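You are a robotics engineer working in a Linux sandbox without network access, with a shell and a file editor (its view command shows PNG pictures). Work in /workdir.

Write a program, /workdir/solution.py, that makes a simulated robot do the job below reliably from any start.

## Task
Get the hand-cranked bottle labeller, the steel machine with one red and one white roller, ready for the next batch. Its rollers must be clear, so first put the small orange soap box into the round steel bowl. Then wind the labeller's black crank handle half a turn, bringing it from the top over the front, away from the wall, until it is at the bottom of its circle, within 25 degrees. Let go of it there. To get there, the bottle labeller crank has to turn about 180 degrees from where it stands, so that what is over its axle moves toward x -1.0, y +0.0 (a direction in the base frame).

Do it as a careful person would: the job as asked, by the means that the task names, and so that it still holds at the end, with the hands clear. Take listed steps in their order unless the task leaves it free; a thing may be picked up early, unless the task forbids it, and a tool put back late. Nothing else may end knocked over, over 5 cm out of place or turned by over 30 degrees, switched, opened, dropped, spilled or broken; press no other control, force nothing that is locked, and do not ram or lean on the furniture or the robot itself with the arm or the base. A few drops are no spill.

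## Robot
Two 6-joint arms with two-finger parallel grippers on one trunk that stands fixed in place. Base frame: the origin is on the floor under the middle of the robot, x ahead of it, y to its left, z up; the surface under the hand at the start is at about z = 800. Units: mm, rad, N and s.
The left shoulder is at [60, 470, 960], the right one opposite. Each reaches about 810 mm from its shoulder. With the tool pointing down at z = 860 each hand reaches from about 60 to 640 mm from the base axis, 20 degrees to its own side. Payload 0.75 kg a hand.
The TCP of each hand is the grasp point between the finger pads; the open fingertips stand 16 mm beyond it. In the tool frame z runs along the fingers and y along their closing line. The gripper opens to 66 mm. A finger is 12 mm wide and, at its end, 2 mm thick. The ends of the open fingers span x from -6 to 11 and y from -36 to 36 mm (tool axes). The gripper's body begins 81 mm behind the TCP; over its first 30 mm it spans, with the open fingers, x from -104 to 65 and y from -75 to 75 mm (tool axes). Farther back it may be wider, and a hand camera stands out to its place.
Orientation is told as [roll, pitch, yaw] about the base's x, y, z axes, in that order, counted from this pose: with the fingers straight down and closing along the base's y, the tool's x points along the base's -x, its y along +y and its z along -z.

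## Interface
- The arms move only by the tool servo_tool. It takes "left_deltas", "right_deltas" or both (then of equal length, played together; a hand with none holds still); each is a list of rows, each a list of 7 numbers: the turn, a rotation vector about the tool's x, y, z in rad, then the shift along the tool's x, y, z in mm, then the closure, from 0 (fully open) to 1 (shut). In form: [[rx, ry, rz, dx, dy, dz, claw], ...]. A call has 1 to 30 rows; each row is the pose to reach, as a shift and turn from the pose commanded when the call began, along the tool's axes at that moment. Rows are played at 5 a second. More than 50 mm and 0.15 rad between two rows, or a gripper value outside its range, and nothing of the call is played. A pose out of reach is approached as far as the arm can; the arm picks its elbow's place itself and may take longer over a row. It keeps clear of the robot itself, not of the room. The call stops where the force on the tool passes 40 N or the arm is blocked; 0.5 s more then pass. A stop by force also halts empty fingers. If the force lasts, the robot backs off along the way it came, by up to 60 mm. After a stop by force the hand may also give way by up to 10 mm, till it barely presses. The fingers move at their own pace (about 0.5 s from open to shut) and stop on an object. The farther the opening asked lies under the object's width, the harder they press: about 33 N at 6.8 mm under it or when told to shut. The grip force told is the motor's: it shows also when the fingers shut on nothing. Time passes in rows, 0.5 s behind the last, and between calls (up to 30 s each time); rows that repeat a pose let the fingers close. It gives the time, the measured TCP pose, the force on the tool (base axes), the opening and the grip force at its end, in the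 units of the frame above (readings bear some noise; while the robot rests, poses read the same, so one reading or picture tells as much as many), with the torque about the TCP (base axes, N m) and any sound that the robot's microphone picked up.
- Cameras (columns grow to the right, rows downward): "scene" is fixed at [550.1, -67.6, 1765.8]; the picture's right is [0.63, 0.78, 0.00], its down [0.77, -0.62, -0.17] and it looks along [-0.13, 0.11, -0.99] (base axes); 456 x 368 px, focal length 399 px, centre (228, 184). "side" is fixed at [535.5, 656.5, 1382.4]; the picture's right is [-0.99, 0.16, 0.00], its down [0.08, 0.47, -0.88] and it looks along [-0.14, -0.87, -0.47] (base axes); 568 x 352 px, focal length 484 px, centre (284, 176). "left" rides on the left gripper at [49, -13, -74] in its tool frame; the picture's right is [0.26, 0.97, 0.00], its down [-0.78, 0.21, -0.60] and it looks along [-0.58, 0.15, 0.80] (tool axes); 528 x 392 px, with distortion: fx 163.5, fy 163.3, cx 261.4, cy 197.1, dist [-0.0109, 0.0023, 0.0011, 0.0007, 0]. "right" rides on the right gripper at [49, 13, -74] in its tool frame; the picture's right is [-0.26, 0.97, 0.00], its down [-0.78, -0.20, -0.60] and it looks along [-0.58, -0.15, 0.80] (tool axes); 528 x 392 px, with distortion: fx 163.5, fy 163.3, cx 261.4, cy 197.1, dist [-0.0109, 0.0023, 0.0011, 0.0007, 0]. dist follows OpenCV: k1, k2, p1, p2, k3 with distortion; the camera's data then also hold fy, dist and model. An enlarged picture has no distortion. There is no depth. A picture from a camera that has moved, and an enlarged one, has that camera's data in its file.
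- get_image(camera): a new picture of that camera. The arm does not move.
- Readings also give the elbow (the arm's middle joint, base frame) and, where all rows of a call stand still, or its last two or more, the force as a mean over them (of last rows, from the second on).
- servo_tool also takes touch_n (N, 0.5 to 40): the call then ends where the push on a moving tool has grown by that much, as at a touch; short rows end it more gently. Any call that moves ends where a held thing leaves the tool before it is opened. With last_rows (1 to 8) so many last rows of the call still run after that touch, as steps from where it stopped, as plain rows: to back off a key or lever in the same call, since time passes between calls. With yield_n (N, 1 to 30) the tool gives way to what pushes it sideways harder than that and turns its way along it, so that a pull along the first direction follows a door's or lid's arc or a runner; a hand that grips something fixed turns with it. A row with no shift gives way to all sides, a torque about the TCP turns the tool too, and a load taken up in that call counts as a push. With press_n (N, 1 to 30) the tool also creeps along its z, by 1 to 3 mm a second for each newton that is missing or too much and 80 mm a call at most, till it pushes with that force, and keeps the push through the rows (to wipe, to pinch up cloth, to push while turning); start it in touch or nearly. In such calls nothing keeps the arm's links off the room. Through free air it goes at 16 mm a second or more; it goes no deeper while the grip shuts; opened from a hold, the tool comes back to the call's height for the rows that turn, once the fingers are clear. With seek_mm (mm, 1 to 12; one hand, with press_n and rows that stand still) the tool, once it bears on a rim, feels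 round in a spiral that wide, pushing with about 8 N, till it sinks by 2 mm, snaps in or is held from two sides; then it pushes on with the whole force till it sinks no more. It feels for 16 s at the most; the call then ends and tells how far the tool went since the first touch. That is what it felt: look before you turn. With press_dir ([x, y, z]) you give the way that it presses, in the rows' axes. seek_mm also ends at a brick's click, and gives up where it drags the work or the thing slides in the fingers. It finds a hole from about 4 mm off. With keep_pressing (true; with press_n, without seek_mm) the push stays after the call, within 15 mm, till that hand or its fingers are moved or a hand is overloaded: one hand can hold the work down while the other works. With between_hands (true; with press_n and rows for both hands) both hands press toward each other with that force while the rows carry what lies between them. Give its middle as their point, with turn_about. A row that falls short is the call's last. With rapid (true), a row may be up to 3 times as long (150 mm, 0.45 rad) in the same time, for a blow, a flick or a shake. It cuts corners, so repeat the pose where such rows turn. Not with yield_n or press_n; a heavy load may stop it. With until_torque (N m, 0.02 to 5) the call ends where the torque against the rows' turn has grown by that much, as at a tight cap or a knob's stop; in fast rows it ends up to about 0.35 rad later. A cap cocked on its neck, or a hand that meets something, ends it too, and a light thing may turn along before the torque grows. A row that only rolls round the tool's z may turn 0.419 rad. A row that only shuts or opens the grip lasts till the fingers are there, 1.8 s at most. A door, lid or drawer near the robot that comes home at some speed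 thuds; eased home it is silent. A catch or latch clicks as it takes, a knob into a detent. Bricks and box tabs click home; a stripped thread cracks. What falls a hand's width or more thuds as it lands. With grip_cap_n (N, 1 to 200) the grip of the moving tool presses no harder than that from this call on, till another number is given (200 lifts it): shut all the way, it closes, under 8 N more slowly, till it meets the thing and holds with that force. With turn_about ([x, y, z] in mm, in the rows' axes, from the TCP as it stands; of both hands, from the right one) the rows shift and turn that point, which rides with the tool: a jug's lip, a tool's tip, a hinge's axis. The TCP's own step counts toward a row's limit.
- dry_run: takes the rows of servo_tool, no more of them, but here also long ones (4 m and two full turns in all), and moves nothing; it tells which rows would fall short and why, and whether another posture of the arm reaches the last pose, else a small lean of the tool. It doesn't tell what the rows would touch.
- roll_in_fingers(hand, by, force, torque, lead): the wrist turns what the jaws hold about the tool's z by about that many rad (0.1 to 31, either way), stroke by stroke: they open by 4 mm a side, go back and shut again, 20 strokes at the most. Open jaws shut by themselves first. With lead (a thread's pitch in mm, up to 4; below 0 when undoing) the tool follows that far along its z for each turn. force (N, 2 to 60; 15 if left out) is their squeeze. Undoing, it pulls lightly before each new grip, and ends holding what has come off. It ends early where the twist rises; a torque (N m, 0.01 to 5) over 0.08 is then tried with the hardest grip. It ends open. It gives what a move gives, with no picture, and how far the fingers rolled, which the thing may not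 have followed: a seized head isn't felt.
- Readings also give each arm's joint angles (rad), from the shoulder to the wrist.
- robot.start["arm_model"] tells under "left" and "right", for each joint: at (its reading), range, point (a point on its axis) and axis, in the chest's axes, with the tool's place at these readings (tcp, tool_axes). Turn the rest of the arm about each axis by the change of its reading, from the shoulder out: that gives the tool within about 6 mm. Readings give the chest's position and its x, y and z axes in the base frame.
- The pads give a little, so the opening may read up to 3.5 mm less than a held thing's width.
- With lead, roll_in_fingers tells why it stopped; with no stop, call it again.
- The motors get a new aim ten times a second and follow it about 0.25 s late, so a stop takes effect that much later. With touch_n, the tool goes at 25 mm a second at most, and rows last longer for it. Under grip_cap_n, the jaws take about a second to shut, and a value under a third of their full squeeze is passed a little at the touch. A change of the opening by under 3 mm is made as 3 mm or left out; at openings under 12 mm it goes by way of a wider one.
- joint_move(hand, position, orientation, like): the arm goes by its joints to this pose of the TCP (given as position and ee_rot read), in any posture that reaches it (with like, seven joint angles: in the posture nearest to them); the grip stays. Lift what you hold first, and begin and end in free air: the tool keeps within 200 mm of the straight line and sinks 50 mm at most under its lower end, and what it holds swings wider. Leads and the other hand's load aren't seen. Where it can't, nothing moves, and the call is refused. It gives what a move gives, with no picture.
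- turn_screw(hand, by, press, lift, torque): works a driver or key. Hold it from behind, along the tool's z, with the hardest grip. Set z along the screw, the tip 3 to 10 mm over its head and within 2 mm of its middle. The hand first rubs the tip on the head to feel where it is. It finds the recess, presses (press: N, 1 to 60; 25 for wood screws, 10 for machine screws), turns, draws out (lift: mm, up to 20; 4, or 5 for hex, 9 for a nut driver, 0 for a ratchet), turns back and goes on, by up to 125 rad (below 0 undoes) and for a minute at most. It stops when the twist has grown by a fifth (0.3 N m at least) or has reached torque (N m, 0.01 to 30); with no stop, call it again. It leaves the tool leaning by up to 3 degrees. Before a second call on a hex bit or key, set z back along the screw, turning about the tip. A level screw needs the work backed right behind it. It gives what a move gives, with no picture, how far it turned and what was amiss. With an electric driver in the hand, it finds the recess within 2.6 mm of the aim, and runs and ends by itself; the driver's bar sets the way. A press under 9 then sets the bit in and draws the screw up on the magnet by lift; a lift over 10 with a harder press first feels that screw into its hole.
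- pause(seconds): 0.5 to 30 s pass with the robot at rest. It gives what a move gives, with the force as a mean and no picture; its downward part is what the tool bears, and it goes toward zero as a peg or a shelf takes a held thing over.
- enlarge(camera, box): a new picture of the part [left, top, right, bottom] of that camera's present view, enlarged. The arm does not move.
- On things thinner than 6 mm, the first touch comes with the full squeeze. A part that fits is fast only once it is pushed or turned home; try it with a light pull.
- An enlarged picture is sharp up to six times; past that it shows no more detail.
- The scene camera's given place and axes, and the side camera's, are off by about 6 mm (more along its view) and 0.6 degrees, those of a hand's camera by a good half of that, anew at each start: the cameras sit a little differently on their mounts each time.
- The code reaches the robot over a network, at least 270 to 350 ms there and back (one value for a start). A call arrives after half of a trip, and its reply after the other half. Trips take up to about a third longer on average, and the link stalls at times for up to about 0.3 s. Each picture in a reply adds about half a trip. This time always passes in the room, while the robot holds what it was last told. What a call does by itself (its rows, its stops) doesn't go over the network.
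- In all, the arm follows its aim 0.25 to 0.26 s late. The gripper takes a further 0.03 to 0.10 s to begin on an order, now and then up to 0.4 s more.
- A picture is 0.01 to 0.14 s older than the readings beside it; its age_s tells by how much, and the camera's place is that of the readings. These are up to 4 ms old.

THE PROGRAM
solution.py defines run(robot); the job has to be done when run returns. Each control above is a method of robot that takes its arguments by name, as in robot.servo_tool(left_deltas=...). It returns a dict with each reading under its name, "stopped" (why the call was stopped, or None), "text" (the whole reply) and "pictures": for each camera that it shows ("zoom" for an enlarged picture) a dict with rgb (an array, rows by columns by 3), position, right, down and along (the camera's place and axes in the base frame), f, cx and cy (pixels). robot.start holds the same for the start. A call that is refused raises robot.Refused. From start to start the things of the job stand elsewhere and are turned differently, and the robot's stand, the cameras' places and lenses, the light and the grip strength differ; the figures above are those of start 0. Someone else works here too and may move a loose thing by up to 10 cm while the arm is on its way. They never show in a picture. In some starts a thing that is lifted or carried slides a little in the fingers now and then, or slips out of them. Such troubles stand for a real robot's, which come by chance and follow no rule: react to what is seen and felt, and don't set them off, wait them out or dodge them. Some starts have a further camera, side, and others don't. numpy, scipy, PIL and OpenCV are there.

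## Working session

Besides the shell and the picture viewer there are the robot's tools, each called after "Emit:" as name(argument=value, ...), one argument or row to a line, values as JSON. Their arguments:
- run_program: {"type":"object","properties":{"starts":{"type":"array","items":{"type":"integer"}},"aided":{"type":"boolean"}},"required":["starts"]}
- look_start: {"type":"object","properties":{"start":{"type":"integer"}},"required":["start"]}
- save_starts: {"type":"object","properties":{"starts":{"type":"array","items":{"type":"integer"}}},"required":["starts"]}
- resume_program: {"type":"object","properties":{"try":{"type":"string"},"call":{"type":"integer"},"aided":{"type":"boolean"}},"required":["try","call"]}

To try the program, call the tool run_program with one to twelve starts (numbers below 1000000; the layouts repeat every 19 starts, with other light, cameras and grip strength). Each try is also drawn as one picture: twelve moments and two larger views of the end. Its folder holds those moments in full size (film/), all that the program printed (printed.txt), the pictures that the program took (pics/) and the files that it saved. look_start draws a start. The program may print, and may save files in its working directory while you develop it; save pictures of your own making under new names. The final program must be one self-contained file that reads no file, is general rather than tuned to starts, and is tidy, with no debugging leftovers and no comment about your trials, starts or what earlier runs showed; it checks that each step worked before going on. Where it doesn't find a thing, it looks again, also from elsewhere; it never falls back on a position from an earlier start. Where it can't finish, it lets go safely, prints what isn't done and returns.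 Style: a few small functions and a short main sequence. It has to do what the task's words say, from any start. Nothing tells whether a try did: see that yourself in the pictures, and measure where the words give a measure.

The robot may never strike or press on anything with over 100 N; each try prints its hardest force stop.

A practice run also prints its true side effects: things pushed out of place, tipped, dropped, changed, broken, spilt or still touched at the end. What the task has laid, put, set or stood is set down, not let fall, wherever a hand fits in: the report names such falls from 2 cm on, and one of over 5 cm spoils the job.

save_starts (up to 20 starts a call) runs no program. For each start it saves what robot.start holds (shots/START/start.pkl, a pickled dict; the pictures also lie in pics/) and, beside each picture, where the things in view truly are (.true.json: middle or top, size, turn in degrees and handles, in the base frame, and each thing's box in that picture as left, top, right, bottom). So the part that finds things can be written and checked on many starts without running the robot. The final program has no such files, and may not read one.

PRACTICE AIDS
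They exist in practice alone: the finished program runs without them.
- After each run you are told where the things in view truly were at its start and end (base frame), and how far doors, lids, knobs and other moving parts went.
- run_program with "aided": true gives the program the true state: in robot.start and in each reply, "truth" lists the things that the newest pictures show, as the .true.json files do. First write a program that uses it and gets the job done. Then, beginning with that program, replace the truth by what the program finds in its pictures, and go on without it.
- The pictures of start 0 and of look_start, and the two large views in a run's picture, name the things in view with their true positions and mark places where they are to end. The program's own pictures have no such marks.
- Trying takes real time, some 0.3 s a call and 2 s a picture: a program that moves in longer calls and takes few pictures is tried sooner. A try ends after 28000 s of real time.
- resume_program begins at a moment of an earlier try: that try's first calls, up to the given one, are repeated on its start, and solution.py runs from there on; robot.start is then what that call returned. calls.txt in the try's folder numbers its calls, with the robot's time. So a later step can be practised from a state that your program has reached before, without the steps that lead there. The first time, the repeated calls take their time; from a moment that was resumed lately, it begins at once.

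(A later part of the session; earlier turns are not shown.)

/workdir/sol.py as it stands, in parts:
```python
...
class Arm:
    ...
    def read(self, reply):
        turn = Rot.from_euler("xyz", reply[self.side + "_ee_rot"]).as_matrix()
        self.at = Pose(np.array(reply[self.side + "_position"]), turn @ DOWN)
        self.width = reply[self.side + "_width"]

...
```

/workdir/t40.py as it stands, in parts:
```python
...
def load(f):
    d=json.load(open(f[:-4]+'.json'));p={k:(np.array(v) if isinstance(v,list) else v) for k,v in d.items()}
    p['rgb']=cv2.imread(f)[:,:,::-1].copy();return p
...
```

```bash
cd /workdir; cat drop.py; cat sol.py dev.py drop.py > solution.py; python -c "import ast;ast.parse(open('solution.py').read())"; for d in runs/018_* runs/019_* runs/02[0-4]_*; do echo $d $(tail -1 $d/printed.txt | cut -c1-60); done
```

```text
# ---- drop experiment
_deliver=deliver;_dropped=[]
def deliver(robot,arms,grasp,bowl):
    arm=grasp.arm
    if _dropped: return _deliver(robot,arms,grasp,bowl)
    _dropped.append(1)
    rng=np.random.default_rng(int(abs(bowl[0]*7+bowl[1]*3)))
    k=rng.uniform(0.35,1.0)
    heading = heading_of(bowl - arm.shoulder); ahead=tilted(90, heading)[:, 2]
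    tilt=56-27*k
    end=bowl+75 * arm.outward * np.cross(Z, ahead) - 3 * 29 * ahead+170*Z
    arm.move(arm.at.p+k*(end-arm.at.p),tilted(tilt,heading_of(grasp.R[:,2])*(1-k)+heading*k),80)
    arm.grip(45)
    for a in arms: a.park()
    pic=robot.get_image(camera='scene')['pictures']['scene']
    b=_T.get('picked soap box')
    print('k',k,_tr())
    if 0:
        u,v=project(pic,np.array(b['centre'],float)); robot.enlarge(camera='scene',box=[int(u-45),int(v-36),int(u+45),int(v+36)])
    if STOP_AFTER_DROP: raise Trouble('stop')
def wind_crank(arm,axle): pass
runs/018_start1 Done: the soap box is in the bowl and the crank handle is at
runs/018_start12 Not done: put the soap box into the bowl; wind the crank to
runs/018_start13 Done: the soap box is in the bowl and the crank handle is at
runs/018_start14 Done: the soap box is in the bowl and the crank handle is at
runs/018_start16 Done: the soap box is in the bowl and the crank handle is at
runs/018_start2 Done: the soap box is in the bowl and the crank handle is at
runs/018_start6 Not done: put the soap box into the bowl; wind the crank to
runs/018_start9 Done: the soap box is in the bowl and the crank handle is at
runs/019_start12 Not done: put the soap box into the bowl; wind the crank to
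runs/019_start15 Done: the soap box is in the bowl and the crank handle is at
runs/019_start18 Done: the soap box is in the bowl and the crank handle is at
runs/019_start3 Done: the soap box is in the bowl and the crank handle is at
runs/019_start4 Done: the soap box is in the bowl and the crank handle is at
runs/019_start7 Done: the soap box is in the bowl and the crank handle is at
runs/020_start1 5 None None [690. -75. 917.]
runs/020_start11 5 None (array([471., -36., 875.]), np.False_) None
runs/020_start12 5 None None [639. -14. 898.]
runs/024_start11 right 600 40 260 45 True [ 593. -41. 1066.]
runs/024_start12 right 600 40 260 45 True [ 594. -42. 1065.]
runs/024_start535 right 600 40 260 45 True [ 592. -44. 1060.]
runs/024_start538 right 600 40 260 45 True [ 594. -42. 1063.]
```

```bash
cd /workdir; (cat sol.py dev.py drop.py; echo "STOP_AFTER_DROP=False") > solution.py; tail -3 solution.py
```

```text
    if STOP_AFTER_DROP: raise Trouble('stop')
def wind_crank(arm,axle): pass
STOP_AFTER_DROP=False
```

Emit:
run_program(
  starts=[18,3,2],
  aided=true,
)

```text
start 18: the program ran to its end; ended at 98 s after 47 calls; force stops 0; side effects: none; picture: runs/035_start18/film.png
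truly, at the start (base frame, mm): picked soap box middle [678.0, -80.0, 917.0], turned 180.0 degrees; steel wash bowl middle [482.0, -72.0, 838.0], turned 28.0 degrees; bottle labeller crank middle [698.0, -51.0, 886.0], turned to 0.0 degrees (shut 0.0, open 360.0); unstamped soap bar middle [360.0, -245.0, 812.0], turned -90.0 degrees; unstamped soap bar middle [360.0, -330.0, 812.0], turned -90.0 degrees; unstamped soap bar middle [360.0, -415.0, 812.0], turned -90.0 degrees; bottle labeller idle roller middle [658.0, -80.0, 875.0], turned to 9.6 degrees (shut 0.0, open 360.0)
truly, at the end (base frame, mm): picked soap box middle [419.0, -35.0, 825.0], turned -131.0 degrees; steel wash bowl middle [426.0, -27.0, 838.0], turned 28.0 degrees; bottle labeller crank middle [698.0, -51.0, 886.0], turned to 0.0 degrees (shut 0.0, open 360.0); unstamped soap bar middle [360.0, -330.0, 812.0], turned -90.0 degrees; unstamped soap bar middle [360.0, -245.0, 812.0], turned -90.0 degrees; unstamped soap bar middle [360.0, -415.0, 812.0], turned -90.0 degrees; coaster blank middle [360.0, -555.0, 803.0], turned -90.0 degrees; soap stamping press handle middle [731.0, -300.0, 973.0], turned to -0.0 degrees (shut 0.0, open 40.0); coaster blank middle [360.0, -665.0, 803.0], turned -90.0 degrees
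truly, parts that move: bottle labeller crank turns from 0 (shut) to 360 (open) degrees: 0 at the start, 0 to 0 on the way, 0 at the end; bottle labeller idle roller turns from 0 (shut) to 360 (open) degrees: 9.6 at the start, 9.6 to 16.9 on the way, 16.9 at the end; soap stamping press handle turns from 0 (shut) to 40 (open) degrees: -0 at the start, -0 to -0 on the way, -0 at the end; coaster heat press handle turns from 0 (shut) to 40 (open) degrees: -0 at the start, -0 to -0 on the way, -0 at the end; room light switch rocker turns from -7 (shut) to 7 (open) degrees: 7 at the start, 7 to 7 on the way, 7 at the end
k 0.3731435292823147 box [585, -162, 822] -93.0 80 crank 0.0
Done: the soap box is in the bowl and the crank handle is at the bottom.

start 3: the program ran to its end; ended at 102 s after 48 calls; force stops 0; side effects: picked soap box was let fall 2 cm into its place; picture: runs/035_start3/film.png
truly, at the start (base frame, mm): picked soap box middle [678.0, -80.0, 917.0], turned -180.0 degrees; steel wash bowl middle [510.0, 10.0, 838.0], turned -56.0 degrees; bottle labeller crank middle [698.0, -51.0, 886.0], turned to 0.0 degrees (shut 0.0, open 360.0); unstamped soap bar middle [360.0, -178.0, 812.0], turned -90.0 degrees; unstamped soap bar middle [360.0, -263.0, 812.0], turned -90.0 degrees; unstamped soap bar middle [360.0, -348.0, 812.0], turned -90.0 degrees; bottle labeller idle roller middle [658.0, -80.0, 875.0], turned to 9.6 degrees (shut 0.0, open 360.0)
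truly, at the end (base frame, mm): picked soap box middle [498.0, 7.0, 825.0], turned -130.0 degrees; steel wash bowl middle [510.0, 10.0, 838.0], turned -56.0 degrees; bottle labeller crank middle [698.0, -51.0, 886.0], turned to -0.0 degrees (shut 0.0, open 360.0); unstamped soap bar middle [360.0, -348.0, 812.0], turned -90.0 degrees; unstamped soap bar middle [360.0, -263.0, 812.0], turned -90.0 degrees; unstamped soap bar middle [360.0, -178.0, 812.0], turned -90.0 degrees; coaster blank middle [360.0, -488.0, 803.0], turned -90.0 degrees; coaster blank middle [360.0, -598.0, 803.0], turned -90.0 degrees; soap stamping press handle middle [731.0, -300.0, 973.0], turned to -0.0 degrees (shut 0.0, open 40.0)
truly, parts that move: bottle labeller crank turns from 0 (shut) to 360 (open) degrees: 0 at the start, 0 to 0 on the way, -0 at the end; bottle labeller idle roller turns from 0 (shut) to 360 (open) degrees: 9.6 at the start, 5.7 to 17.2 on the way, 17.2 at the end; soap stamping press handle turns from 0 (shut) to 40 (open) degrees: -0 at the start, -0 to -0 on the way, -0 at the end; coaster heat press handle turns from 0 (shut) to 40 (open) degrees: -0 at the start, -0 to -0 on the way, -0 at the end
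k 0.9215057712814614 box [545, -201, 816] 177.0 90 crank -0.0
Done: the soap box is in the bowl and the crank handle is at the bottom.

start 2: the program ran to its end; ended at 116 s after 55 calls; force stops 1, the hardest at 40 N; side effects: none; picture: runs/035_start2/film.png
truly, at the start (base frame, mm): picked soap box middle [678.0, -80.0, 917.0], turned 180.0 degrees; steel wash bowl middle [498.0, -24.0, 838.0], turned -176.0 degrees; bottle labeller crank middle [698.0, -51.0, 886.0], turned to 0.0 degrees (shut 0.0, open 360.0); unstamped soap bar middle [467.0, -210.0, 812.0], turned -90.0 degrees; unstamped soap bar middle [467.0, -295.0, 812.0], turned -90.0 degrees; unstamped soap bar middle [467.0, -380.0, 812.0], turned -90.0 degrees; bottle labeller idle roller middle [658.0, -80.0, 875.0], turned to 9.6 degrees (shut 0.0, open 360.0)
truly, at the end (base frame, mm): picked soap box middle [487.0, -21.0, 825.0], turned -128.0 degrees; steel wash bowl middle [497.0, -24.0, 838.0], turned -175.0 degrees; bottle labeller crank middle [698.0, -51.0, 886.0], turned to 0.0 degrees (shut 0.0, open 360.0); unstamped soap bar middle [467.0, -295.0, 812.0], turned -90.0 degrees; unstamped soap bar middle [467.0, -380.0, 812.0], turned -90.0 degrees; unstamped soap bar middle [464.0, -212.0, 812.0], turned -86.0 degrees; coaster blank middle [467.0, -520.0, 803.0], turned -90.0 degrees; soap stamping press handle middle [731.0, -300.0, 973.0], turned to -0.0 degrees (shut 0.0, open 40.0); coaster blank middle [467.0, -630.0, 803.0], turned -90.0 degrees
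truly, parts that move: bottle labeller crank turns from 0 (shut) to 360 (open) degrees: 0 at the start, 0 to 0 on the way, 0 at the end; bottle labeller idle roller turns from 0 (shut) to 360 (open) degrees: 9.6 at the start, 9.6 to 17 on the way, 17 at the end; soap stamping press handle turns from 0 (shut) to 40 (open) degrees: -0 at the start, -0 to -0 on the way, -0 at the end; coaster heat press handle turns from 0 (shut) to 40 (open) degrees: -0 at the start, -0 to -0 on the way, -0 at the end; room light switch rocker turns from -7 (shut) to 7 (open) degrees: 7 at the start, 7 to 7 on the way, 7 at the end
k 0.7515714128123092 box [545, -180, 816] -147.0 90 crank 0.0
Done: the soap box is in the bowl and the crank handle is at the bottom.
```

```bash
cd /workdir; cp sol.py sol_v7.py; cp sol.py solution.py; grep -c "open(\|truth\|pickle" solution.py; python - <<'E'
import ast,re
src=open('/workdir/solution.py').read();t=ast.parse(src)
names=[n.name for n in ast.walk(t) if isinstance(n,(ast.FunctionDef,ast.ClassDef))]+[x.id for n in t.body if isinstance(n,ast.Assign) for g in n.targets for x in ast.walk(g) if isinstance(x,ast.Name)]+[a.asname or a.name for n in t.body if isinstance(n,(ast.Import,ast.ImportFrom)) for a in n.names]
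print('used once only:',[n for n in names if len(re.findall(r'\b'+n+r'\b',src))<2])
E
```

```text
0
used once only: ['run', '__init__']
```

Emit:
run_program(
  starts=[700011,700012,700013,700014,700015,700016,700017,700018,700019,700020],
)

```text
start 700011: the program ran to its end; ended at 126 s after 62 calls; force stops 2, the hardest at 40 N; side effects: none; picture: runs/036_start700011/film.png
truly, at the start (base frame, mm): picked soap box middle [678.0, -80.0, 917.0], turned 180.0 degrees; steel wash bowl middle [483.0, -35.0, 838.0], turned 118.0 degrees; bottle labeller crank middle [698.0, -51.0, 886.0], turned to 0.0 degrees (shut 0.0, open 360.0); unstamped soap bar middle [310.0, -210.0, 812.0], turned -90.0 degrees; unstamped soap bar middle [310.0, -295.0, 812.0], turned -90.0 degrees; unstamped soap bar middle [310.0, -380.0, 812.0], turned -90.0 degrees; bottle labeller idle roller middle [658.0, -80.0, 875.0], turned to 9.6 degrees (shut 0.0, open 360.0)
truly, at the end (base frame, mm): picked soap box middle [487.0, -31.0, 839.0], turned -137.0 degrees; steel wash bowl middle [483.0, -35.0, 838.0], turned 118.0 degrees; bottle labeller crank middle [697.0, -51.0, 864.0], turned to 176.4 degrees (shut 0.0, open 360.0); unstamped soap bar middle [310.0, -295.0, 812.0], turned -90.0 degrees; unstamped soap bar middle [310.0, -380.0, 812.0], turned -90.0 degrees; unstamped soap bar middle [310.0, -210.0, 812.0], turned -90.0 degrees; coaster blank middle [310.0, -520.0, 803.0], turned -90.0 degrees; coaster blank middle [310.0, -630.0, 803.0], turned -90.0 degrees; soap stamping press handle middle [731.0, -300.0, 973.0], turned to -0.0 degrees (shut 0.0, open 40.0)
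truly, parts that move: bottle labeller crank turns from 0 (shut) to 360 (open) degrees: 0 at the start, -1.3 to 176.4 on the way, 176.4 at the end; bottle labeller idle roller turns from 0 (shut) to 360 (open) degrees: 9.6 at the start, 9.6 to 9.8 on the way, 9.8 at the end; soap stamping press handle turns from 0 (shut) to 40 (open) degrees: -0 at the start, -0 to -0 on the way, -0 at the end; coaster heat press handle turns from 0 (shut) to 40 (open) degrees: -0 at the start, -0 to -0 on the way, -0 at the end; room light switch rocker turns from -7 (shut) to 7 (open) degrees: 7 at the start, 7 to 7 on the way, 7 at the end
Done: the soap box is in the bowl and the crank handle is at the bottom.

start 700012: the program ran to its end; ended at 123 s after 59 calls; force stops 0; side effects: none; picture: runs/036_start700012/film.png
truly, at the start (base frame, mm): picked soap box middle [678.0, -80.0, 917.0], turned 180.0 degrees; steel wash bowl middle [385.0, -24.0, 838.0], turned -83.0 degrees; bottle labeller crank middle [698.0, -51.0, 886.0], turned to 0.0 degrees (shut 0.0, open 360.0); unstamped soap bar middle [360.0, -256.0, 812.0], turned -90.0 degrees; unstamped soap bar middle [360.0, -341.0, 812.0], turned -90.0 degrees; unstamped soap bar middle [360.0, -426.0, 812.0], turned -90.0 degrees; bottle labeller idle roller middle [658.0, -80.0, 875.0], turned to 9.6 degrees (shut 0.0, open 360.0); soap stamping press handle middle [731.0, -300.0, 973.0], turned to -0.0 degrees (shut 0.0, open 40.0)
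truly, at the end (base frame, mm): picked soap box middle [391.0, -26.0, 839.0], turned -126.0 degrees; steel wash bowl middle [385.0, -24.0, 838.0], turned -83.0 degrees; bottle labeller crank middle [698.0, -51.0, 864.0], turned to 182.7 degrees (shut 0.0, open 360.0); unstamped soap bar middle [360.0, -341.0, 812.0], turned -90.0 degrees; unstamped soap bar middle [360.0, -256.0, 812.0], turned -90.0 degrees; unstamped soap bar middle [360.0, -426.0, 812.0], turned -90.0 degrees; coaster blank middle [360.0, -566.0, 803.0], turned -90.0 degrees; soap stamping press handle middle [731.0, -300.0, 973.0], turned to -0.0 degrees (shut 0.0, open 40.0)
truly, parts that move: bottle labeller crank turns from 0 (shut) to 360 (open) degrees: 0 at the start, 0 to 182.7 on the way, 182.7 at the end; bottle labeller idle roller turns from 0 (shut) to 360 (open) degrees: 9.6 at the start, 9.6 to 15.2 on the way, 15.2 at the end; soap stamping press handle turns from 0 (shut) to 40 (open) degrees: -0 at the start, -0 to -0 on the way, -0 at the end; coaster heat press handle turns from 0 (shut) to 40 (open) degrees: -0 at the start, -0 to -0 on the way, -0 at the end; room light switch rocker turns from -7 (shut) to 7 (open) degrees: 7 at the start, 7 to 7 on the way, 7 at the end
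Done: the soap box is in the bowl and the crank handle is at the bottom.

start 700013: the program ran to its end; ended at 132 s after 62 calls; force stops 0; side effects: none; picture: runs/036_start700013/film.png
truly, at the start (base frame, mm): picked soap box middle [678.0, -80.0, 917.0], turned 180.0 degrees; steel wash bowl middle [487.0, 20.0, 838.0], turned -179.0 degrees; bottle labeller crank middle [698.0, -51.0, 886.0], turned to 0.0 degrees (shut 0.0, open 360.0); unstamped soap bar middle [423.0, -210.0, 812.0], turned -90.0 degrees; unstamped soap bar middle [423.0, -295.0, 812.0], turned -90.0 degrees; unstamped soap bar middle [423.0, -380.0, 812.0], turned -90.0 degrees; bottle labeller idle roller middle [658.0, -80.0, 875.0], turned to 9.6 degrees (shut 0.0, open 360.0)
truly, at the end (base frame, mm): picked soap box middle [491.0, 23.0, 839.0], turned -137.0 degrees; steel wash bowl middle [487.0, 20.0, 838.0], turned -179.0 degrees; bottle labeller crank middle [699.0, -51.0, 864.0], turned to 185.7 degrees (shut 0.0, open 360.0); unstamped soap bar middle [423.0, -295.0, 812.0], turned -90.0 degrees; unstamped soap bar middle [423.0, -380.0, 812.0], turned -90.0 degrees; unstamped soap bar middle [423.0, -210.0, 812.0], turned -90.0 degrees; coaster blank middle [423.0, -520.0, 803.0], turned -90.0 degrees; coaster blank middle [423.0, -630.0, 803.0], turned -90.0 degrees; soap stamping press handle middle [731.0, -300.0, 973.0], turned to -0.0 degrees (shut 0.0, open 40.0)
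truly, parts that move: bottle labeller crank turns from 0 (shut) to 360 (open) degrees: 0 at the start, 0 to 185.7 on the way, 185.7 at the end; bottle labeller idle roller turns from 0 (shut) to 360 (open) degrees: 9.6 at the start, 9.6 to 17.5 on the way, 17.5 at the end; soap stamping press handle turns from 0 (shut) to 40 (open) degrees: -0 at the start, -0 to -0 on the way, -0 at the end; coaster heat press handle turns from 0 (shut) to 40 (open) degrees: -0 at the start, -0 to -0 on the way, -0 at the end; room light switch rocker turns from -7 (shut) to 7 (open) degrees: 7 at the start, 7 to 7 on the way, 7 at the end
Done: the soap box is in the bowl and the crank handle is at the bottom.

start 700014: the program ran to its end; ended at 118 s after 59 calls; force stops 0; side effects: none; picture: runs/036_start700014/film.png
truly, at the start (base frame, mm): picked soap box middle [678.0, -80.0, 917.0], turned -180.0 degrees; steel wash bowl middle [410.0, -3.0, 838.0], turned -84.0 degrees; bottle labeller crank middle [698.0, -51.0, 886.0], turned to 0.0 degrees (shut 0.0, open 360.0); unstamped soap bar middle [360.0, -153.0, 812.0], turned -90.0 degrees; unstamped soap bar middle [360.0, -238.0, 812.0], turned -90.0 degrees; unstamped soap bar middle [360.0, -323.0, 812.0], turned -90.0 degrees; bottle labeller idle roller middle [658.0, -80.0, 875.0], turned to 9.6 degrees (shut 0.0, open 360.0)
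truly, at the end (base frame, mm): picked soap box middle [413.0, -6.0, 839.0], turned -127.0 degrees; steel wash bowl middle [410.0, -3.0, 838.0], turned -84.0 degrees; bottle labeller crank middle [698.0, -51.0, 864.0], turned to 178.2 degrees (shut 0.0, open 360.0); unstamped soap bar middle [360.0, -323.0, 812.0], turned -90.0 degrees; unstamped soap bar middle [360.0, -238.0, 812.0], turned -90.0 degrees; coaster blank middle [360.0, -463.0, 803.0], turned -90.0 degrees; unstamped soap bar middle [360.0, -153.0, 812.0], turned -90.0 degrees; coaster blank middle [360.0, -573.0, 803.0], turned -90.0 degrees; soap stamping press handle middle [731.0, -300.0, 973.0], turned to -0.0 degrees (shut 0.0, open 40.0)
truly, parts that move: bottle labeller crank turns from 0 (shut) to 360 (open) degrees: 0 at the start, 0 to 178.2 on the way, 178.2 at the end; bottle labeller idle roller turns from 0 (shut) to 360 (open) degrees: 9.6 at the start, 9.6 to 17.5 on the way, 17 at the end; soap stamping press handle turns from 0 (shut) to 40 (open) degrees: -0 at the start, -0 to -0 on the way, -0 at the end; coaster heat press handle turns from 0 (shut) to 40 (open) degrees: -0 at the start, -0 to -0 on the way, -0 at the end; room light switch rocker turns from -7 (shut) to 7 (open) degrees: 7 at the start, 7 to 7 on the way, 7 at the end
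Done: the soap box is in the bowl and the crank handle is at the bottom.

start 700015: the program ran to its end; ended at 133 s after 66 calls; force stops 0; side effects: none; picture: runs/036_start700015/film.png
truly, at the start (base frame, mm): picked soap box middle [678.0, -80.0, 917.0], turned 180.0 degrees; steel wash bowl middle [389.0, 7.0, 838.0], turned 2.0 degrees; bottle labeller crank middle [698.0, -51.0, 886.0], turned to 0.0 degrees (shut 0.0, open 360.0); unstamped soap bar middle [360.0, -143.0, 812.0], turned -90.0 degrees; unstamped soap bar middle [360.0, -228.0, 812.0], turned -90.0 degrees; unstamped soap bar middle [360.0, -313.0, 812.0], turned -90.0 degrees; bottle labeller idle roller middle [658.0, -80.0, 875.0], turned to 9.6 degrees (shut 0.0, open 360.0); coaster blank middle [360.0, -453.0, 803.0], turned -90.0 degrees; soap stamping press handle middle [731.0, -300.0, 973.0], turned to -0.0 degrees (shut 0.0, open 40.0)
truly, at the end (base frame, mm): picked soap box middle [383.0, 18.0, 839.0], turned -119.0 degrees; steel wash bowl middle [389.0, 7.0, 838.0], turned 2.0 degrees; bottle labeller crank middle [699.0, -51.0, 864.0], turned to 187.6 degrees (shut 0.0, open 360.0); unstamped soap bar middle [360.0, -313.0, 812.0], turned -90.0 degrees; unstamped soap bar middle [360.0, -228.0, 812.0], turned -90.0 degrees; coaster blank middle [360.0, -453.0, 803.0], turned -90.0 degrees; unstamped soap bar middle [360.0, -143.0, 812.0], turned -90.0 degrees; coaster blank middle [360.0, -563.0, 803.0], turned -90.0 degrees; soap stamping press handle middle [731.0, -300.0, 973.0], turned to -0.0 degrees (shut 0.0, open 40.0)
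truly, parts that move: bottle labeller crank turns from 0 (shut) to 360 (open) degrees: 0 at the start, 0 to 187.6 on the way, 187.6 at the end; bottle labeller idle roller turns from 0 (shut) to 360 (open) degrees: 9.6 at the start, 9.6 to 10.1 on the way, 10.1 at the end; soap stamping press handle turns from 0 (shut) to 40 (open) degrees: -0 at the start, -0 to -0 on the way, -0 at the end; coaster heat press handle turns from 0 (shut) to 40 (open) degrees: -0 at the start, -0 to -0 on the way, -0 at the end
Done: the soap box is in the bowl and the crank handle is at the bottom.

start 700016: the program ran to its end; ended at 123 s after 59 calls; force stops 0; side effects: none; picture: runs/036_start700016/film.png
truly, at the start (base frame, mm): picked soap box middle [678.0, -80.0, 917.0], turned -180.0 degrees; steel wash bowl middle [482.0, -72.0, 838.0], turned 28.0 degrees; bottle labeller crank middle [698.0, -51.0, 886.0], turned to 0.0 degrees (shut 0.0, open 360.0); unstamped soap bar middle [360.0, -245.0, 812.0], turned -90.0 degrees; unstamped soap bar middle [360.0, -330.0, 812.0], turned -90.0 degrees; unstamped soap bar middle [360.0, -415.0, 812.0], turned -90.0 degrees; bottle labeller idle roller middle [658.0, -80.0, 875.0], turned to 9.6 degrees (shut 0.0, open 360.0)
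truly, at the end (base frame, mm): picked soap box middle [488.0, -73.0, 839.0], turned -137.0 degrees; steel wash bowl middle [482.0, -72.0, 838.0], turned 28.0 degrees; bottle labeller crank middle [696.0, -51.0, 865.0], turned to 168.9 degrees (shut 0.0, open 360.0); unstamped soap bar middle [360.0, -330.0, 812.0], turned -90.0 degrees; unstamped soap bar middle [360.0, -245.0, 812.0], turned -90.0 degrees; unstamped soap bar middle [360.0, -415.0, 812.0], turned -90.0 degrees; coaster blank middle [360.0, -555.0, 803.0], turned -90.0 degrees
truly, parts that move: bottle labeller crank turns from 0 (shut) to 360 (open) degrees: 0 at the start, 0 to 168.9 on the way, 168.9 at the end; bottle labeller idle roller turns from 0 (shut) to 360 (open) degrees: 9.6 at the start, 9.3 to 9.6 on the way, 9.3 at the end; soap stamping press handle turns from 0 (shut) to 40 (open) degrees: -0 at the start, -0 to -0 on the way, -0 at the end; coaster heat press handle turns from 0 (shut) to 40 (open) degrees: -0 at the start, -0 to -0 on the way, -0 at the end; room light switch rocker turns from -7 (shut) to 7 (open) degrees: 7 at the start, 7 to 7 on the way, 7 at the end
Done: the soap box is in the bowl and the crank handle is at the bottom.

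start 700017: the program ran to its end; ended at 119 s after 60 calls; force stops 0; side effects: none; picture: runs/036_start700017/film.png
truly, at the start (base frame, mm): picked soap box middle [678.0, -80.0, 917.0], turned 180.0 degrees; steel wash bowl middle [411.0, 0.0, 838.0], turned 119.0 degrees; bottle labeller crank middle [698.0, -51.0, 886.0], turned to 0.0 degrees (shut 0.0, open 360.0); unstamped soap bar middle [399.0, -210.0, 812.0], turned -90.0 degrees; unstamped soap bar middle [399.0, -295.0, 812.0], turned -90.0 degrees; unstamped soap bar middle [399.0, -380.0, 812.0], turned -90.0 degrees; bottle labeller idle roller middle [658.0, -80.0, 875.0], turned to 9.6 degrees (shut 0.0, open 360.0); soap stamping press handle middle [731.0, -300.0, 973.0], turned to -0.0 degrees (shut 0.0, open 40.0)
truly, at the end (base frame, mm): picked soap box middle [416.0, 5.0, 839.0], turned -130.0 degrees; steel wash bowl middle [411.0, 0.0, 838.0], turned 119.0 degrees; bottle labeller crank middle [696.0, -51.0, 864.0], turned to 170.2 degrees (shut 0.0, open 360.0); unstamped soap bar middle [399.0, -295.0, 812.0], turned -90.0 degrees; unstamped soap bar middle [399.0, -380.0, 812.0], turned -90.0 degrees; unstamped soap bar middle [399.0, -210.0, 812.0], turned -90.0 degrees; coaster blank middle [399.0, -520.0, 803.0], turned -90.0 degrees; coaster blank middle [399.0, -630.0, 803.0], turned -90.0 degrees; soap stamping press handle middle [731.0, -300.0, 973.0], turned to -0.0 degrees (shut 0.0, open 40.0)
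truly, parts that move: bottle labeller crank turns from 0 (shut) to 360 (open) degrees: 0 at the start, -1 to 170.2 on the way, 170.2 at the end; bottle labeller idle roller turns from 0 (shut) to 360 (open) degrees: 9.6 at the start, 9.6 to 10.2 on the way, 10.2 at the end; soap stamping press handle turns from 0 (shut) to 40 (open) degrees: -0 at the start, -0 to -0 on the way, -0 at the end; coaster heat press handle turns from 0 (shut) to 40 (open) degrees: -0 at the start, -0 to -0 on the way, -0 at the end; room light switch rocker turns from -7 (shut) to 7 (open) degrees: 7 at the start, 7 to 7 on the way, 7 at the end
Done: the soap box is in the bowl and the crank handle is at the bottom.

start 700018: the program ran to its end; ended at 116 s after 59 calls; force stops 0; side effects: none; picture: runs/036_start700018/film.png
truly, at the start (base frame, mm): picked soap box middle [678.0, -80.0, 917.0], turned 180.0 degrees; steel wash bowl middle [503.0, 7.0, 838.0], turned 124.0 degrees; bottle labeller crank middle [698.0, -51.0, 886.0], turned to 0.0 degrees (shut 0.0, open 360.0); unstamped soap bar middle [436.0, -210.0, 812.0], turned -90.0 degrees; unstamped soap bar middle [436.0, -295.0, 812.0], turned -90.0 degrees; unstamped soap bar middle [436.0, -380.0, 812.0], turned -90.0 degrees; bottle labeller idle roller middle [658.0, -80.0, 875.0], turned to 9.6 degrees (shut 0.0, open 360.0); soap stamping press handle middle [731.0, -300.0, 973.0], turned to -0.0 degrees (shut 0.0, open 40.0)
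truly, at the end (base frame, mm): picked soap box middle [506.0, 17.0, 839.0], turned -134.0 degrees; steel wash bowl middle [503.0, 7.0, 838.0], turned 124.0 degrees; bottle labeller crank middle [699.0, -51.0, 864.0], turned to 186.3 degrees (shut 0.0, open 360.0); unstamped soap bar middle [436.0, -295.0, 812.0], turned -90.0 degrees; unstamped soap bar middle [436.0, -380.0, 812.0], turned -90.0 degrees; unstamped soap bar middle [436.0, -210.0, 812.0], turned -90.0 degrees; coaster blank middle [436.0, -520.0, 803.0], turned -90.0 degrees; coaster blank middle [436.0, -630.0, 803.0], turned -90.0 degrees; soap stamping press handle middle [731.0, -300.0, 973.0], turned to -0.0 degrees (shut 0.0, open 40.0)
truly, parts that move: bottle labeller crank turns from 0 (shut) to 360 (open) degrees: 0 at the start, 0 to 186.3 on the way, 186.3 at the end; bottle labeller idle roller turns from 0 (shut) to 360 (open) degrees: 9.6 at the start, 9.6 to 10.8 on the way, 10.8 at the end; soap stamping press handle turns from 0 (shut) to 40 (open) degrees: -0 at the start, -0 to -0 on the way, -0 at the end; coaster heat press handle turns from 0 (shut) to 40 (open) degrees: -0 at the start, -0 to -0 on the way, -0 at the end; room light switch rocker turns from -7 (shut) to 7 (open) degrees: 7 at the start, 7 to 7 on the way, 7 at the end
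Done: the soap box is in the bowl and the crank handle is at the bottom.

start 700019: the program ran to its end; ended at 119 s after 60 calls; force stops 0; side effects: none; picture: runs/036_start700019/film.png
truly, at the start (base frame, mm): picked soap box middle [678.0, -80.0, 917.0], turned 180.0 degrees; steel wash bowl middle [498.0, -24.0, 838.0], turned -176.0 degrees; bottle labeller crank middle [698.0, -51.0, 886.0], turned to 0.0 degrees (shut 0.0, open 360.0); unstamped soap bar middle [467.0, -210.0, 812.0], turned -90.0 degrees; unstamped soap bar middle [467.0, -295.0, 812.0], turned -90.0 degrees; unstamped soap bar middle [467.0, -380.0, 812.0], turned -90.0 degrees; bottle labeller idle roller middle [658.0, -80.0, 875.0], turned to 9.6 degrees (shut 0.0, open 360.0)
truly, at the end (base frame, mm): picked soap box middle [502.0, -15.0, 839.0], turned -132.0 degrees; steel wash bowl middle [498.0, -24.0, 838.0], turned -176.0 degrees; bottle labeller crank middle [700.0, -51.0, 864.0], turned to 188.9 degrees (shut 0.0, open 360.0); unstamped soap bar middle [467.0, -295.0, 812.0], turned -90.0 degrees; unstamped soap bar middle [467.0, -380.0, 812.0], turned -90.0 degrees; unstamped soap bar middle [467.0, -210.0, 812.0], turned -90.0 degrees; coaster blank middle [467.0, -520.0, 803.0], turned -90.0 degrees; coaster blank middle [467.0, -630.0, 803.0], turned -90.0 degrees; soap stamping press handle middle [731.0, -300.0, 973.0], turned to -0.0 degrees (shut 0.0, open 40.0)
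truly, parts that move: bottle labeller crank turns from 0 (shut) to 360 (open) degrees: 0 at the start, 0 to 188.9 on the way, 188.9 at the end; bottle labeller idle roller turns from 0 (shut) to 360 (open) degrees: 9.6 at the start, 9.2 to 9.9 on the way, 9.2 at the end; soap stamping press handle turns from 0 (shut) to 40 (open) degrees: -0 at the start, -0 to -0 on the way, -0 at the end; coaster heat press handle turns from 0 (shut) to 40 (open) degrees: -0 at the start, -0 to -0 on the way, -0 at the end; room light switch rocker turns from -7 (shut) to 7 (open) degrees: 7 at the start, 7 to 7 on the way, 7 at the end
Done: the soap box is in the bowl and the crank handle is at the bottom.

start 700020: the program ran to its end; ended at 123 s after 59 calls; force stops 0; side effects: none; picture: runs/036_start700020/film.png
truly, at the start (base frame, mm): picked soap box middle [678.0, -80.0, 917.0], turned 180.0 degrees; steel wash bowl middle [510.0, 10.0, 838.0], turned -56.0 degrees; bottle labeller crank middle [698.0, -51.0, 886.0], turned to 0.0 degrees (shut 0.0, open 360.0); unstamped soap bar middle [360.0, -178.0, 812.0], turned -90.0 degrees; unstamped soap bar middle [360.0, -263.0, 812.0], turned -90.0 degrees; unstamped soap bar middle [360.0, -348.0, 812.0], turned -90.0 degrees; bottle labeller idle roller middle [658.0, -80.0, 875.0], turned to 9.6 degrees (shut 0.0, open 360.0); coaster blank middle [360.0, -488.0, 803.0], turned -90.0 degrees; soap stamping press handle middle [731.0, -300.0, 973.0], turned to -0.0 degrees (shut 0.0, open 40.0)
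truly, at the end (base frame, mm): picked soap box middle [507.0, 17.0, 839.0], turned -129.0 degrees; steel wash bowl middle [504.0, 8.0, 838.0], turned -54.0 degrees; bottle labeller crank middle [696.0, -51.0, 864.0], turned to 171.3 degrees (shut 0.0, open 360.0); unstamped soap bar middle [360.0, -348.0, 812.0], turned -90.0 degrees; unstamped soap bar middle [360.0, -263.0, 812.0], turned -90.0 degrees; unstamped soap bar middle [360.0, -178.0, 812.0], turned -90.0 degrees; coaster blank middle [360.0, -488.0, 803.0], turned -90.0 degrees; coaster blank middle [360.0, -598.0, 803.0], turned -90.0 degrees; soap stamping press handle middle [731.0, -300.0, 973.0], turned to -0.0 degrees (shut 0.0, open 40.0)
truly, parts that move: bottle labeller crank turns from 0 (shut) to 360 (open) degrees: 0 at the start, 0 to 171.3 on the way, 171.3 at the end; bottle labeller idle roller turns from 0 (shut) to 360 (open) degrees: 9.6 at the start, 9.6 to 23.5 on the way, 23.5 at the end; soap stamping press handle turns from 0 (shut) to 40 (open) degrees: -0 at the start, -0 to -0 on the way, -0 at the end; coaster heat press handle turns from 0 (shut) to 40 (open) degrees: -0 at the start, -0 to -0 on the way, -0 at the end; room light switch rocker turns from -7 (shut) to 7 (open) degrees: 7 at the start, 7 to 7 on the way, 7 at the end
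Done: the soap box is in the bowl and the crank handle is at the bottom.
```

```bash
cd /workdir; grep -n -i "stop\|force" runs/036_start700011/calls.txt | head; awk '{printf "%s:%s:%s ",$1,$2,substr($4,1,3)}' runs/036_start700011/calls.txt; echo; ls runs/036_start700011 runs/036_start700011/film runs/036_start700011/pics | tr '\n' ' ' | sed 's/[0-9a-z_]*\.json//g'
```

```text
1:2.5:ser 2:5.4:ser 3:5.7:get 4:6.3:get 5:7.2:get 6:13.8:ser 7:14.2:get 8:17.4:ser 9:17.8:get 10:20.7:ser 11:22.5:ser 12:24.7:ser 13:26.5:ser 14:28.7:ser 15:31.4:ser 16:33.8:ser 17:36.4:ser 18:36.8:get 19:40.0:ser 20:40.3:get 21:43.3:ser 22:44.5:ser 23:48.4:ser 24:49.6:ser 25:50.9:ser 26:54.3:ser 27:55.5:ser 28:59.0:ser 29:59.3:get 30:64.7:ser 31:65.0:get 32:67.3:ser 33:67.7:get 34:71.0:ser 35:72.4:ser 36:73.7:ser 37:74.9:ser 38:78.4:ser 39:81.2:ser 40:84.1:ser 41:87.2:ser 42:88.2:ser 43:89.5:ser 44:92.8:ser 45:94.0:ser 46:94.4:get 47:97.0:ser 48:97.3:get 49:99.0:ser 50:101.0:ser 51:102.2:ser 52:105.4:ser 53:108.1:ser 54:109.1:ser 55:110.6:ser 56:113.8:ser 57:115.2:ser 58:115.6:get 59:117.7:ser 60:118.1:get 61:121.4:ser 62:125.5:ser 
runs/036_start700011: calls.txt film film.png pics printed.txt solution.py  runs/036_start700011/film: 00_0s.png 01_6s.png 02_7s.png 03_21s.png 04_34s.png 05_48s.png 06_65s.png 07_78s.png 08_89s.png 09_102s.png 10_114s.png 11_126s.png  runs/036_start700011/pics:  000_left.png  000_right.png  000_scene.png  000_side.png  004_scene.png  005_scene.png  006_scene.png  009_right.png  011_right.png  023_right.png  026_right.png  037_scene.png  040_left.png  042_left.png  059_left.png  062_left.png  075_left.png  077_left.png 
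```

View /workdir/runs/036_start700011/film.png

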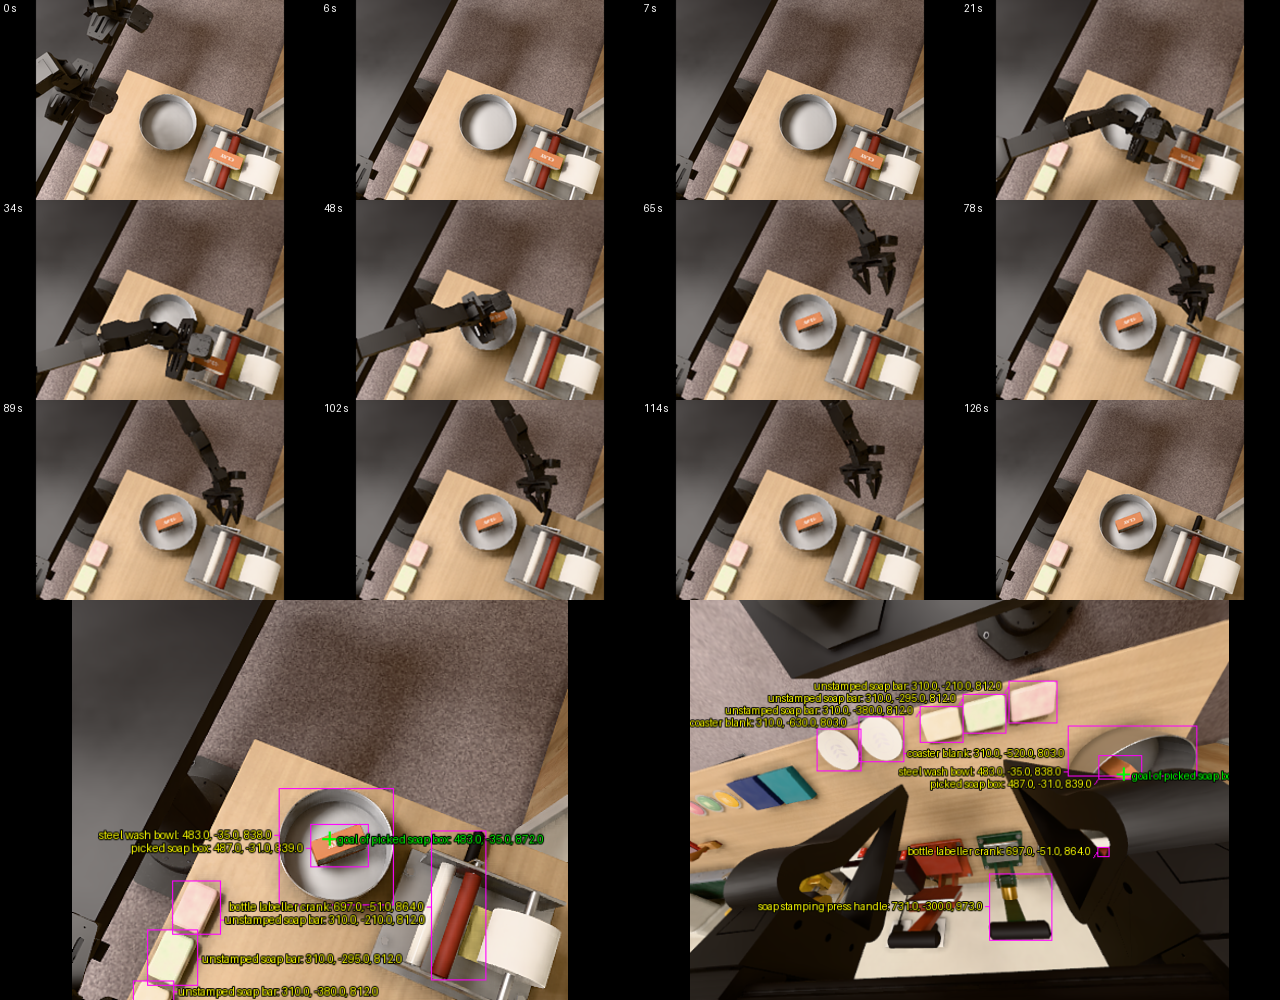

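```bash
cd /workdir; cat sol.py dev.py > solution.py
```

```text
(no output)
```

Emit:
run_program(
  starts=[700011,700020],
  aided=true,
)

```text
start 700011: the program ran to its end; ended at 119 s after 59 calls; force stops 0; side effects: none; picture: runs/037_start700011/film.png
truly, at the start (base frame, mm): picked soap box middle [678.0, -80.0, 917.0], turned 180.0 degrees; steel wash bowl middle [483.0, -35.0, 838.0], turned 118.0 degrees; bottle labeller crank middle [698.0, -51.0, 886.0], turned to 0.0 degrees (shut 0.0, open 360.0); unstamped soap bar middle [310.0, -210.0, 812.0], turned -90.0 degrees; unstamped soap bar middle [310.0, -295.0, 812.0], turned -90.0 degrees; unstamped soap bar middle [310.0, -380.0, 812.0], turned -90.0 degrees; bottle labeller idle roller middle [658.0, -80.0, 875.0], turned to 9.6 degrees (shut 0.0, open 360.0)
truly, at the end (base frame, mm): picked soap box middle [490.0, -35.0, 839.0], turned -134.0 degrees; steel wash bowl middle [483.0, -35.0, 838.0], turned 118.0 degrees; bottle labeller crank middle [697.0, -51.0, 864.0], turned to 175.9 degrees (shut 0.0, open 360.0); unstamped soap bar middle [310.0, -295.0, 812.0], turned -90.0 degrees; unstamped soap bar middle [310.0, -380.0, 812.0], turned -90.0 degrees; unstamped soap bar middle [310.0, -210.0, 812.0], turned -90.0 degrees; coaster blank middle [310.0, -520.0, 803.0], turned -90.0 degrees; coaster blank middle [310.0, -630.0, 803.0], turned -90.0 degrees; soap stamping press handle middle [731.0, -300.0, 973.0], turned to -0.0 degrees (shut 0.0, open 40.0)
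truly, parts that move: bottle labeller crank turns from 0 (shut) to 360 (open) degrees: 0 at the start, 0 to 175.9 on the way, 175.9 at the end; bottle labeller idle roller turns from 0 (shut) to 360 (open) degrees: 9.6 at the start, 9.6 to 10.7 on the way, 10.7 at the end; soap stamping press handle turns from 0 (shut) to 40 (open) degrees: -0 at the start, -0 to -0 on the way, -0 at the end; coaster heat press handle turns from 0 (shut) to 40 (open) degrees: -0 at the start, -0 to -0 on the way, -0 at the end; room light switch rocker turns from -7 (shut) to 7 (open) degrees: 7 at the start, 7 to 7 on the way, 7 at the end
Done: the soap box is in the bowl and the crank handle is at the bottom.

start 700020: the program ran to its end; ended at 124 s after 59 calls; force stops 0; side effects: none; picture: runs/037_start700020/film.png
truly, at the start (base frame, mm): picked soap box middle [678.0, -80.0, 917.0], turned 180.0 degrees; steel wash bowl middle [510.0, 10.0, 838.0], turned -56.0 degrees; bottle labeller crank middle [698.0, -51.0, 886.0], turned to 0.0 degrees (shut 0.0, open 360.0); unstamped soap bar middle [360.0, -178.0, 812.0], turned -90.0 degrees; unstamped soap bar middle [360.0, -263.0, 812.0], turned -90.0 degrees; unstamped soap bar middle [360.0, -348.0, 812.0], turned -90.0 degrees; bottle labeller idle roller middle [658.0, -80.0, 875.0], turned to 9.6 degrees (shut 0.0, open 360.0); coaster blank middle [360.0, -488.0, 803.0], turned -90.0 degrees; soap stamping press handle middle [731.0, -300.0, 973.0], turned to -0.0 degrees (shut 0.0, open 40.0)
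truly, at the end (base frame, mm): picked soap box middle [512.0, 17.0, 839.0], turned -130.0 degrees; steel wash bowl middle [505.0, 9.0, 838.0], turned -54.0 degrees; bottle labeller crank middle [696.0, -51.0, 864.0], turned to 170.3 degrees (shut 0.0, open 360.0); unstamped soap bar middle [360.0, -348.0, 812.0], turned -90.0 degrees; unstamped soap bar middle [360.0, -263.0, 812.0], turned -90.0 degrees; unstamped soap bar middle [360.0, -178.0, 812.0], turned -90.0 degrees; coaster blank middle [360.0, -488.0, 803.0], turned -90.0 degrees; coaster blank middle [360.0, -598.0, 803.0], turned -90.0 degrees; soap stamping press handle middle [731.0, -300.0, 973.0], turned to -0.0 degrees (shut 0.0, open 40.0)
truly, parts that move: bottle labeller crank turns from 0 (shut) to 360 (open) degrees: 0 at the start, 0 to 170.3 on the way, 170.3 at the end; bottle labeller idle roller turns from 0 (shut) to 360 (open) degrees: 9.6 at the start, 9.6 to 11.5 on the way, 11.5 at the end; soap stamping press handle turns from 0 (shut) to 40 (open) degrees: -0 at the start, -0 to -0 on the way, -0 at the end; coaster heat press handle turns from 0 (shut) to 40 (open) degrees: -0 at the start, -0 to -0 on the way, -0 at the end; room light switch rocker turns from -7 (shut) to 7 (open) degrees: 7 at the start, 7 to 7 on the way, 7 at the end
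Done: the soap box is in the bowl and the crank handle is at the bottom.
```

```bash
cd /workdir; cp sol.py solution.py; cat > t48.py <<'E'
import pickle,numpy as np
np.set_printoptions(precision=0,suppress=True,linewidth=170)
st,EV=pickle.load(open('runs/037_start700020/ev.pkl','rb'))
last=None
for i,(n,kw,r,T) in enumerate(EV):
    b=T.get('steel wash bowl',{}).get('centre')
    if b!=last: print(i+1,n,r['t'],b,'L',np.array(r['left_position']),'R',np.array(r['right_position']))
    last=b
st,EV=pickle.load(open('runs/037_start700011/ev.pkl','rb'))
print([(i+1,s[0],round(float(np.linalg.norm(r[s+'_force'])))) for i,(n,kw,r,T) in enumerate(EV) for s in ('left','right') if np.linalg.norm(r[s+'_force'])>24])
E
python t48.py; sed -n 1,200p runs/037_start700020/log.txt | cut -c1-100 | awk '/^#/ || ($1>=28)' | tail -42;  awk '{printf "%s:%s:%s ",$1,$2,substr($4,1,3)}' runs/037_start700011/calls.txt
```

```text
1 servo_tool 2.5 [510.0, 10.0, 838.0] L [ 302.  328. 1090.] R [ 323. -146. 1061.]
41 servo_tool 88.3 [509.0, 9.0, 838.0] L [654.  56. 845.] R [ 300. -331. 1090.]
42 servo_tool 91.5 [505.0, 9.0, 838.0] L [597. 110. 888.] R [ 300. -331. 1090.]
# 5 find_box [671. -82. 917.] box [678, -80, 917] 180.0 2 crank 0.0
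# 7 find_box [675. -70. 914.] box [678, -80, 917] 180.0 2 crank 0.0
# 9 find_box [672. -73. 917.] box [678, -80, 917] 180.0 2 crank 0.0
# 17 pick_box  box [630, -113, 967] 176.0 4 crank -0.0
# 19 search [508.   4. 904.] box [510, -98, 1013] -134.0 32 crank -0.0
# 21 search [506.  18. 886.] box [503, -13, 957] -135.0 30 crank -0.0
# 26 let_go None box [517, 18, 839] -132.0 0 crank -0.0
# 26 set_in_bowl None box [517, 18, 839] -132.0 0 crank -0.0
28 r 59.3 [ 303. -328. 1089.] lag [-3. -2.  3.] F [12.  7.  5.] w 66 c -0.0 
# 29 search [501.   9. 875.] box [517, 18, 839] -132.0 0 crank -0.0
30 l 64.8 [627. 118. 970.] lag [ 2. -2.  1.] F [-14.   7.   4.] w 66 c -0.0 
# 31 find_handle [699.  50. 927.] box [517, 18, 839] -132.0 0 crank -0.0
32 l 67.6 [664.  92. 952.] lag [ 1. -2.  0.] F [-22.  10.   2.] w 66 c -0.0 
# 33 find_handle [696.  51. 929.] box [517, 18, 839] -132.0 0 crank -0.0
34 l 71.1 [696.  58. 928.] lag [ 0. -2.  1.] F [-30.  14.   2.] w 66 c -0.0 
35 l 73.1 [695.  55. 928.] lag [1. 1. 1.] F [ 2. -2.  3.] w 26 c -0.0 
36 l 76.0 [669.  58. 896.] lag [-1. -2. 24.] F [ 28. -11.  -7.] w 26 c 45.3 
37 l 78.9 [649.  59. 875.] lag [-1. -3. 23.] F [ 21.  -8. -10.] w 26 c 78.3 
38 l 81.8 [644.  56. 871.] lag [-1.  0. -2.] F [ 5. -2.  0.] w 26 c 86.7 
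39 l 84.7 [654.  54. 845.] lag [ 1.  1. -3.] F [-14.   6.  11.] w 26 c 106.1 
# 39 pull_handle None box [517, 18, 839] -132.0 0 crank 106.1
40 l 85.8 [654.  55. 845.] lag [ 0. -0.  0.] F [-8.  4.  7.] w 26 c 106.8 
41 l 88.3 [654.  56. 845.] lag [-0. -1.  0.] F [-2.  1.  1.] w 66 c 106.9 
42 l 91.5 [597. 110. 888.] lag [ 1.  2. 21.] F [ 16. -11. -10.] w 66 c 106.9 
43 l 92.6 [590. 112. 904.] lag [-0.  0. 18.] F [ 15.  -8. -10.] w 66 c 106.9 
# 44 find_handle [646.  51. 856.] box [512, 17, 839] -130.0 0 crank 106.9
45 l 95.2 [609.  92. 884.] lag [ 2. -2. -2.] F [-14.  10.   6.] w 66 c 106.9 
# 46 find_handle [643.  53. 859.] box [512, 17, 839] -130.0 0 crank 106.9
47 l 98.4 [611.  91. 886.] lag [ 1. -0. -3.] F [-4.  4.  5.] w 12 c 106.9 
48 l 100.0 [617.  78. 878.] lag [ 2. -1. -2.] F [-12.  10.   8.] w 12 c 106.9 
49 l 103.7 [642.  66. 846.] lag [ 4.  3. -2.] F [-14.   8.  10.] w 12 c 138.8 
50 l 106.5 [670.  66. 835.] lag [ 4.  4. -1.] F [-17.   6.  11.] w 12 c 170.0 
# 50 push_handle None box [512, 17, 839] -130.0 0 crank 170.0
51 l 107.6 [670.  65. 836.] lag [-0.  0. -0.] F [-2.  3.  5.] w 12 c 170.2 
52 l 109.5 [670.  65. 836.] lag [-0.  0. -0.] F [ 0. -0.  1.] w 66 c 170.3 
53 l 112.7 [613. 120. 879.] lag [ 1.  1. 21.] F [ 17. -11.  -9.] w 66 c 170.3 
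54 l 114.2 [633. 112. 866.] lag [ 3.  0. -0.] F [-16.   8.   8.] w 66 c 170.3 
# 55 find_handle [686.  52. 821.] box [512, 17, 839] -130.0 0 crank 170.3
56 l 116.5 [649.  92. 847.] lag [ 2. -1. -0.] F [-15.  10.   8.] w 66 c 170.3 
# 57 find_handle [687.  52. 821.] box [512, 17, 839] -130.0 0 crank 170.3
58 l 120.2 [625. 115. 988.] lag [-1.  2. 24.] F [ 9. -7. -8.] w 66 c 170.3 
59 l 124.2 [ 304.  328. 1089.] lag [-4.  2.  3.] F [13. -6.  5.] w 66 c 170.3 
1:2.5:ser 2:5.4:ser 3:5.7:get 4:6.3:get 5:7.2:get 6:13.8:ser 7:14.1:get 8:17.4:ser 9:17.7:get 10:21.3:ser 11:22.9:ser 12:25.1:ser 13:26.9:ser 14:29.6:ser 15:31.6:ser 16:34.5:ser 17:34.9:get 18:38.1:ser 19:38.4:get 20:41.4:ser 21:42.6:ser 22:46.5:ser 23:47.9:ser 24:49.2:ser 25:52.6:ser 26:53.9:ser 27:57.3:ser 28:57.6:get 29:62.9:ser 30:63.2:get 31:65.4:ser 32:65.7:get 33:69.0:ser 34:70.2:ser 35:73.1:ser 36:75.9:ser 37:78.8:ser 38:81.6:ser 39:82.7:ser 40:83.9:ser 41:87.1:ser 42:88.2:ser 43:88.5:get 44:91.1:ser 45:91.5:get 46:93.0:ser 47:94.7:ser 48:95.7:ser 49:99.0:ser 50:101.6:ser 51:102.6:ser 52:103.9:ser 53:107.1:ser 54:108.6:ser 55:108.9:get 56:110.9:ser 57:111.2:get 58:114.6:ser 59:118.6:ser Traceback (most recent call last):
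  File "/workdir/t48.py", line 10, in <module>
    print([(i+1,s[0],round(float(np.linalg.norm(r[s+'_force'])))) for i,(n,kw,r,T) in enumerate(EV) for s in ('left','right') if np.linalg.norm(r[s+'_force'])>24])
                                                                                                                                                ~^^^^^^^^^^^^
KeyError: 'left_force'
```

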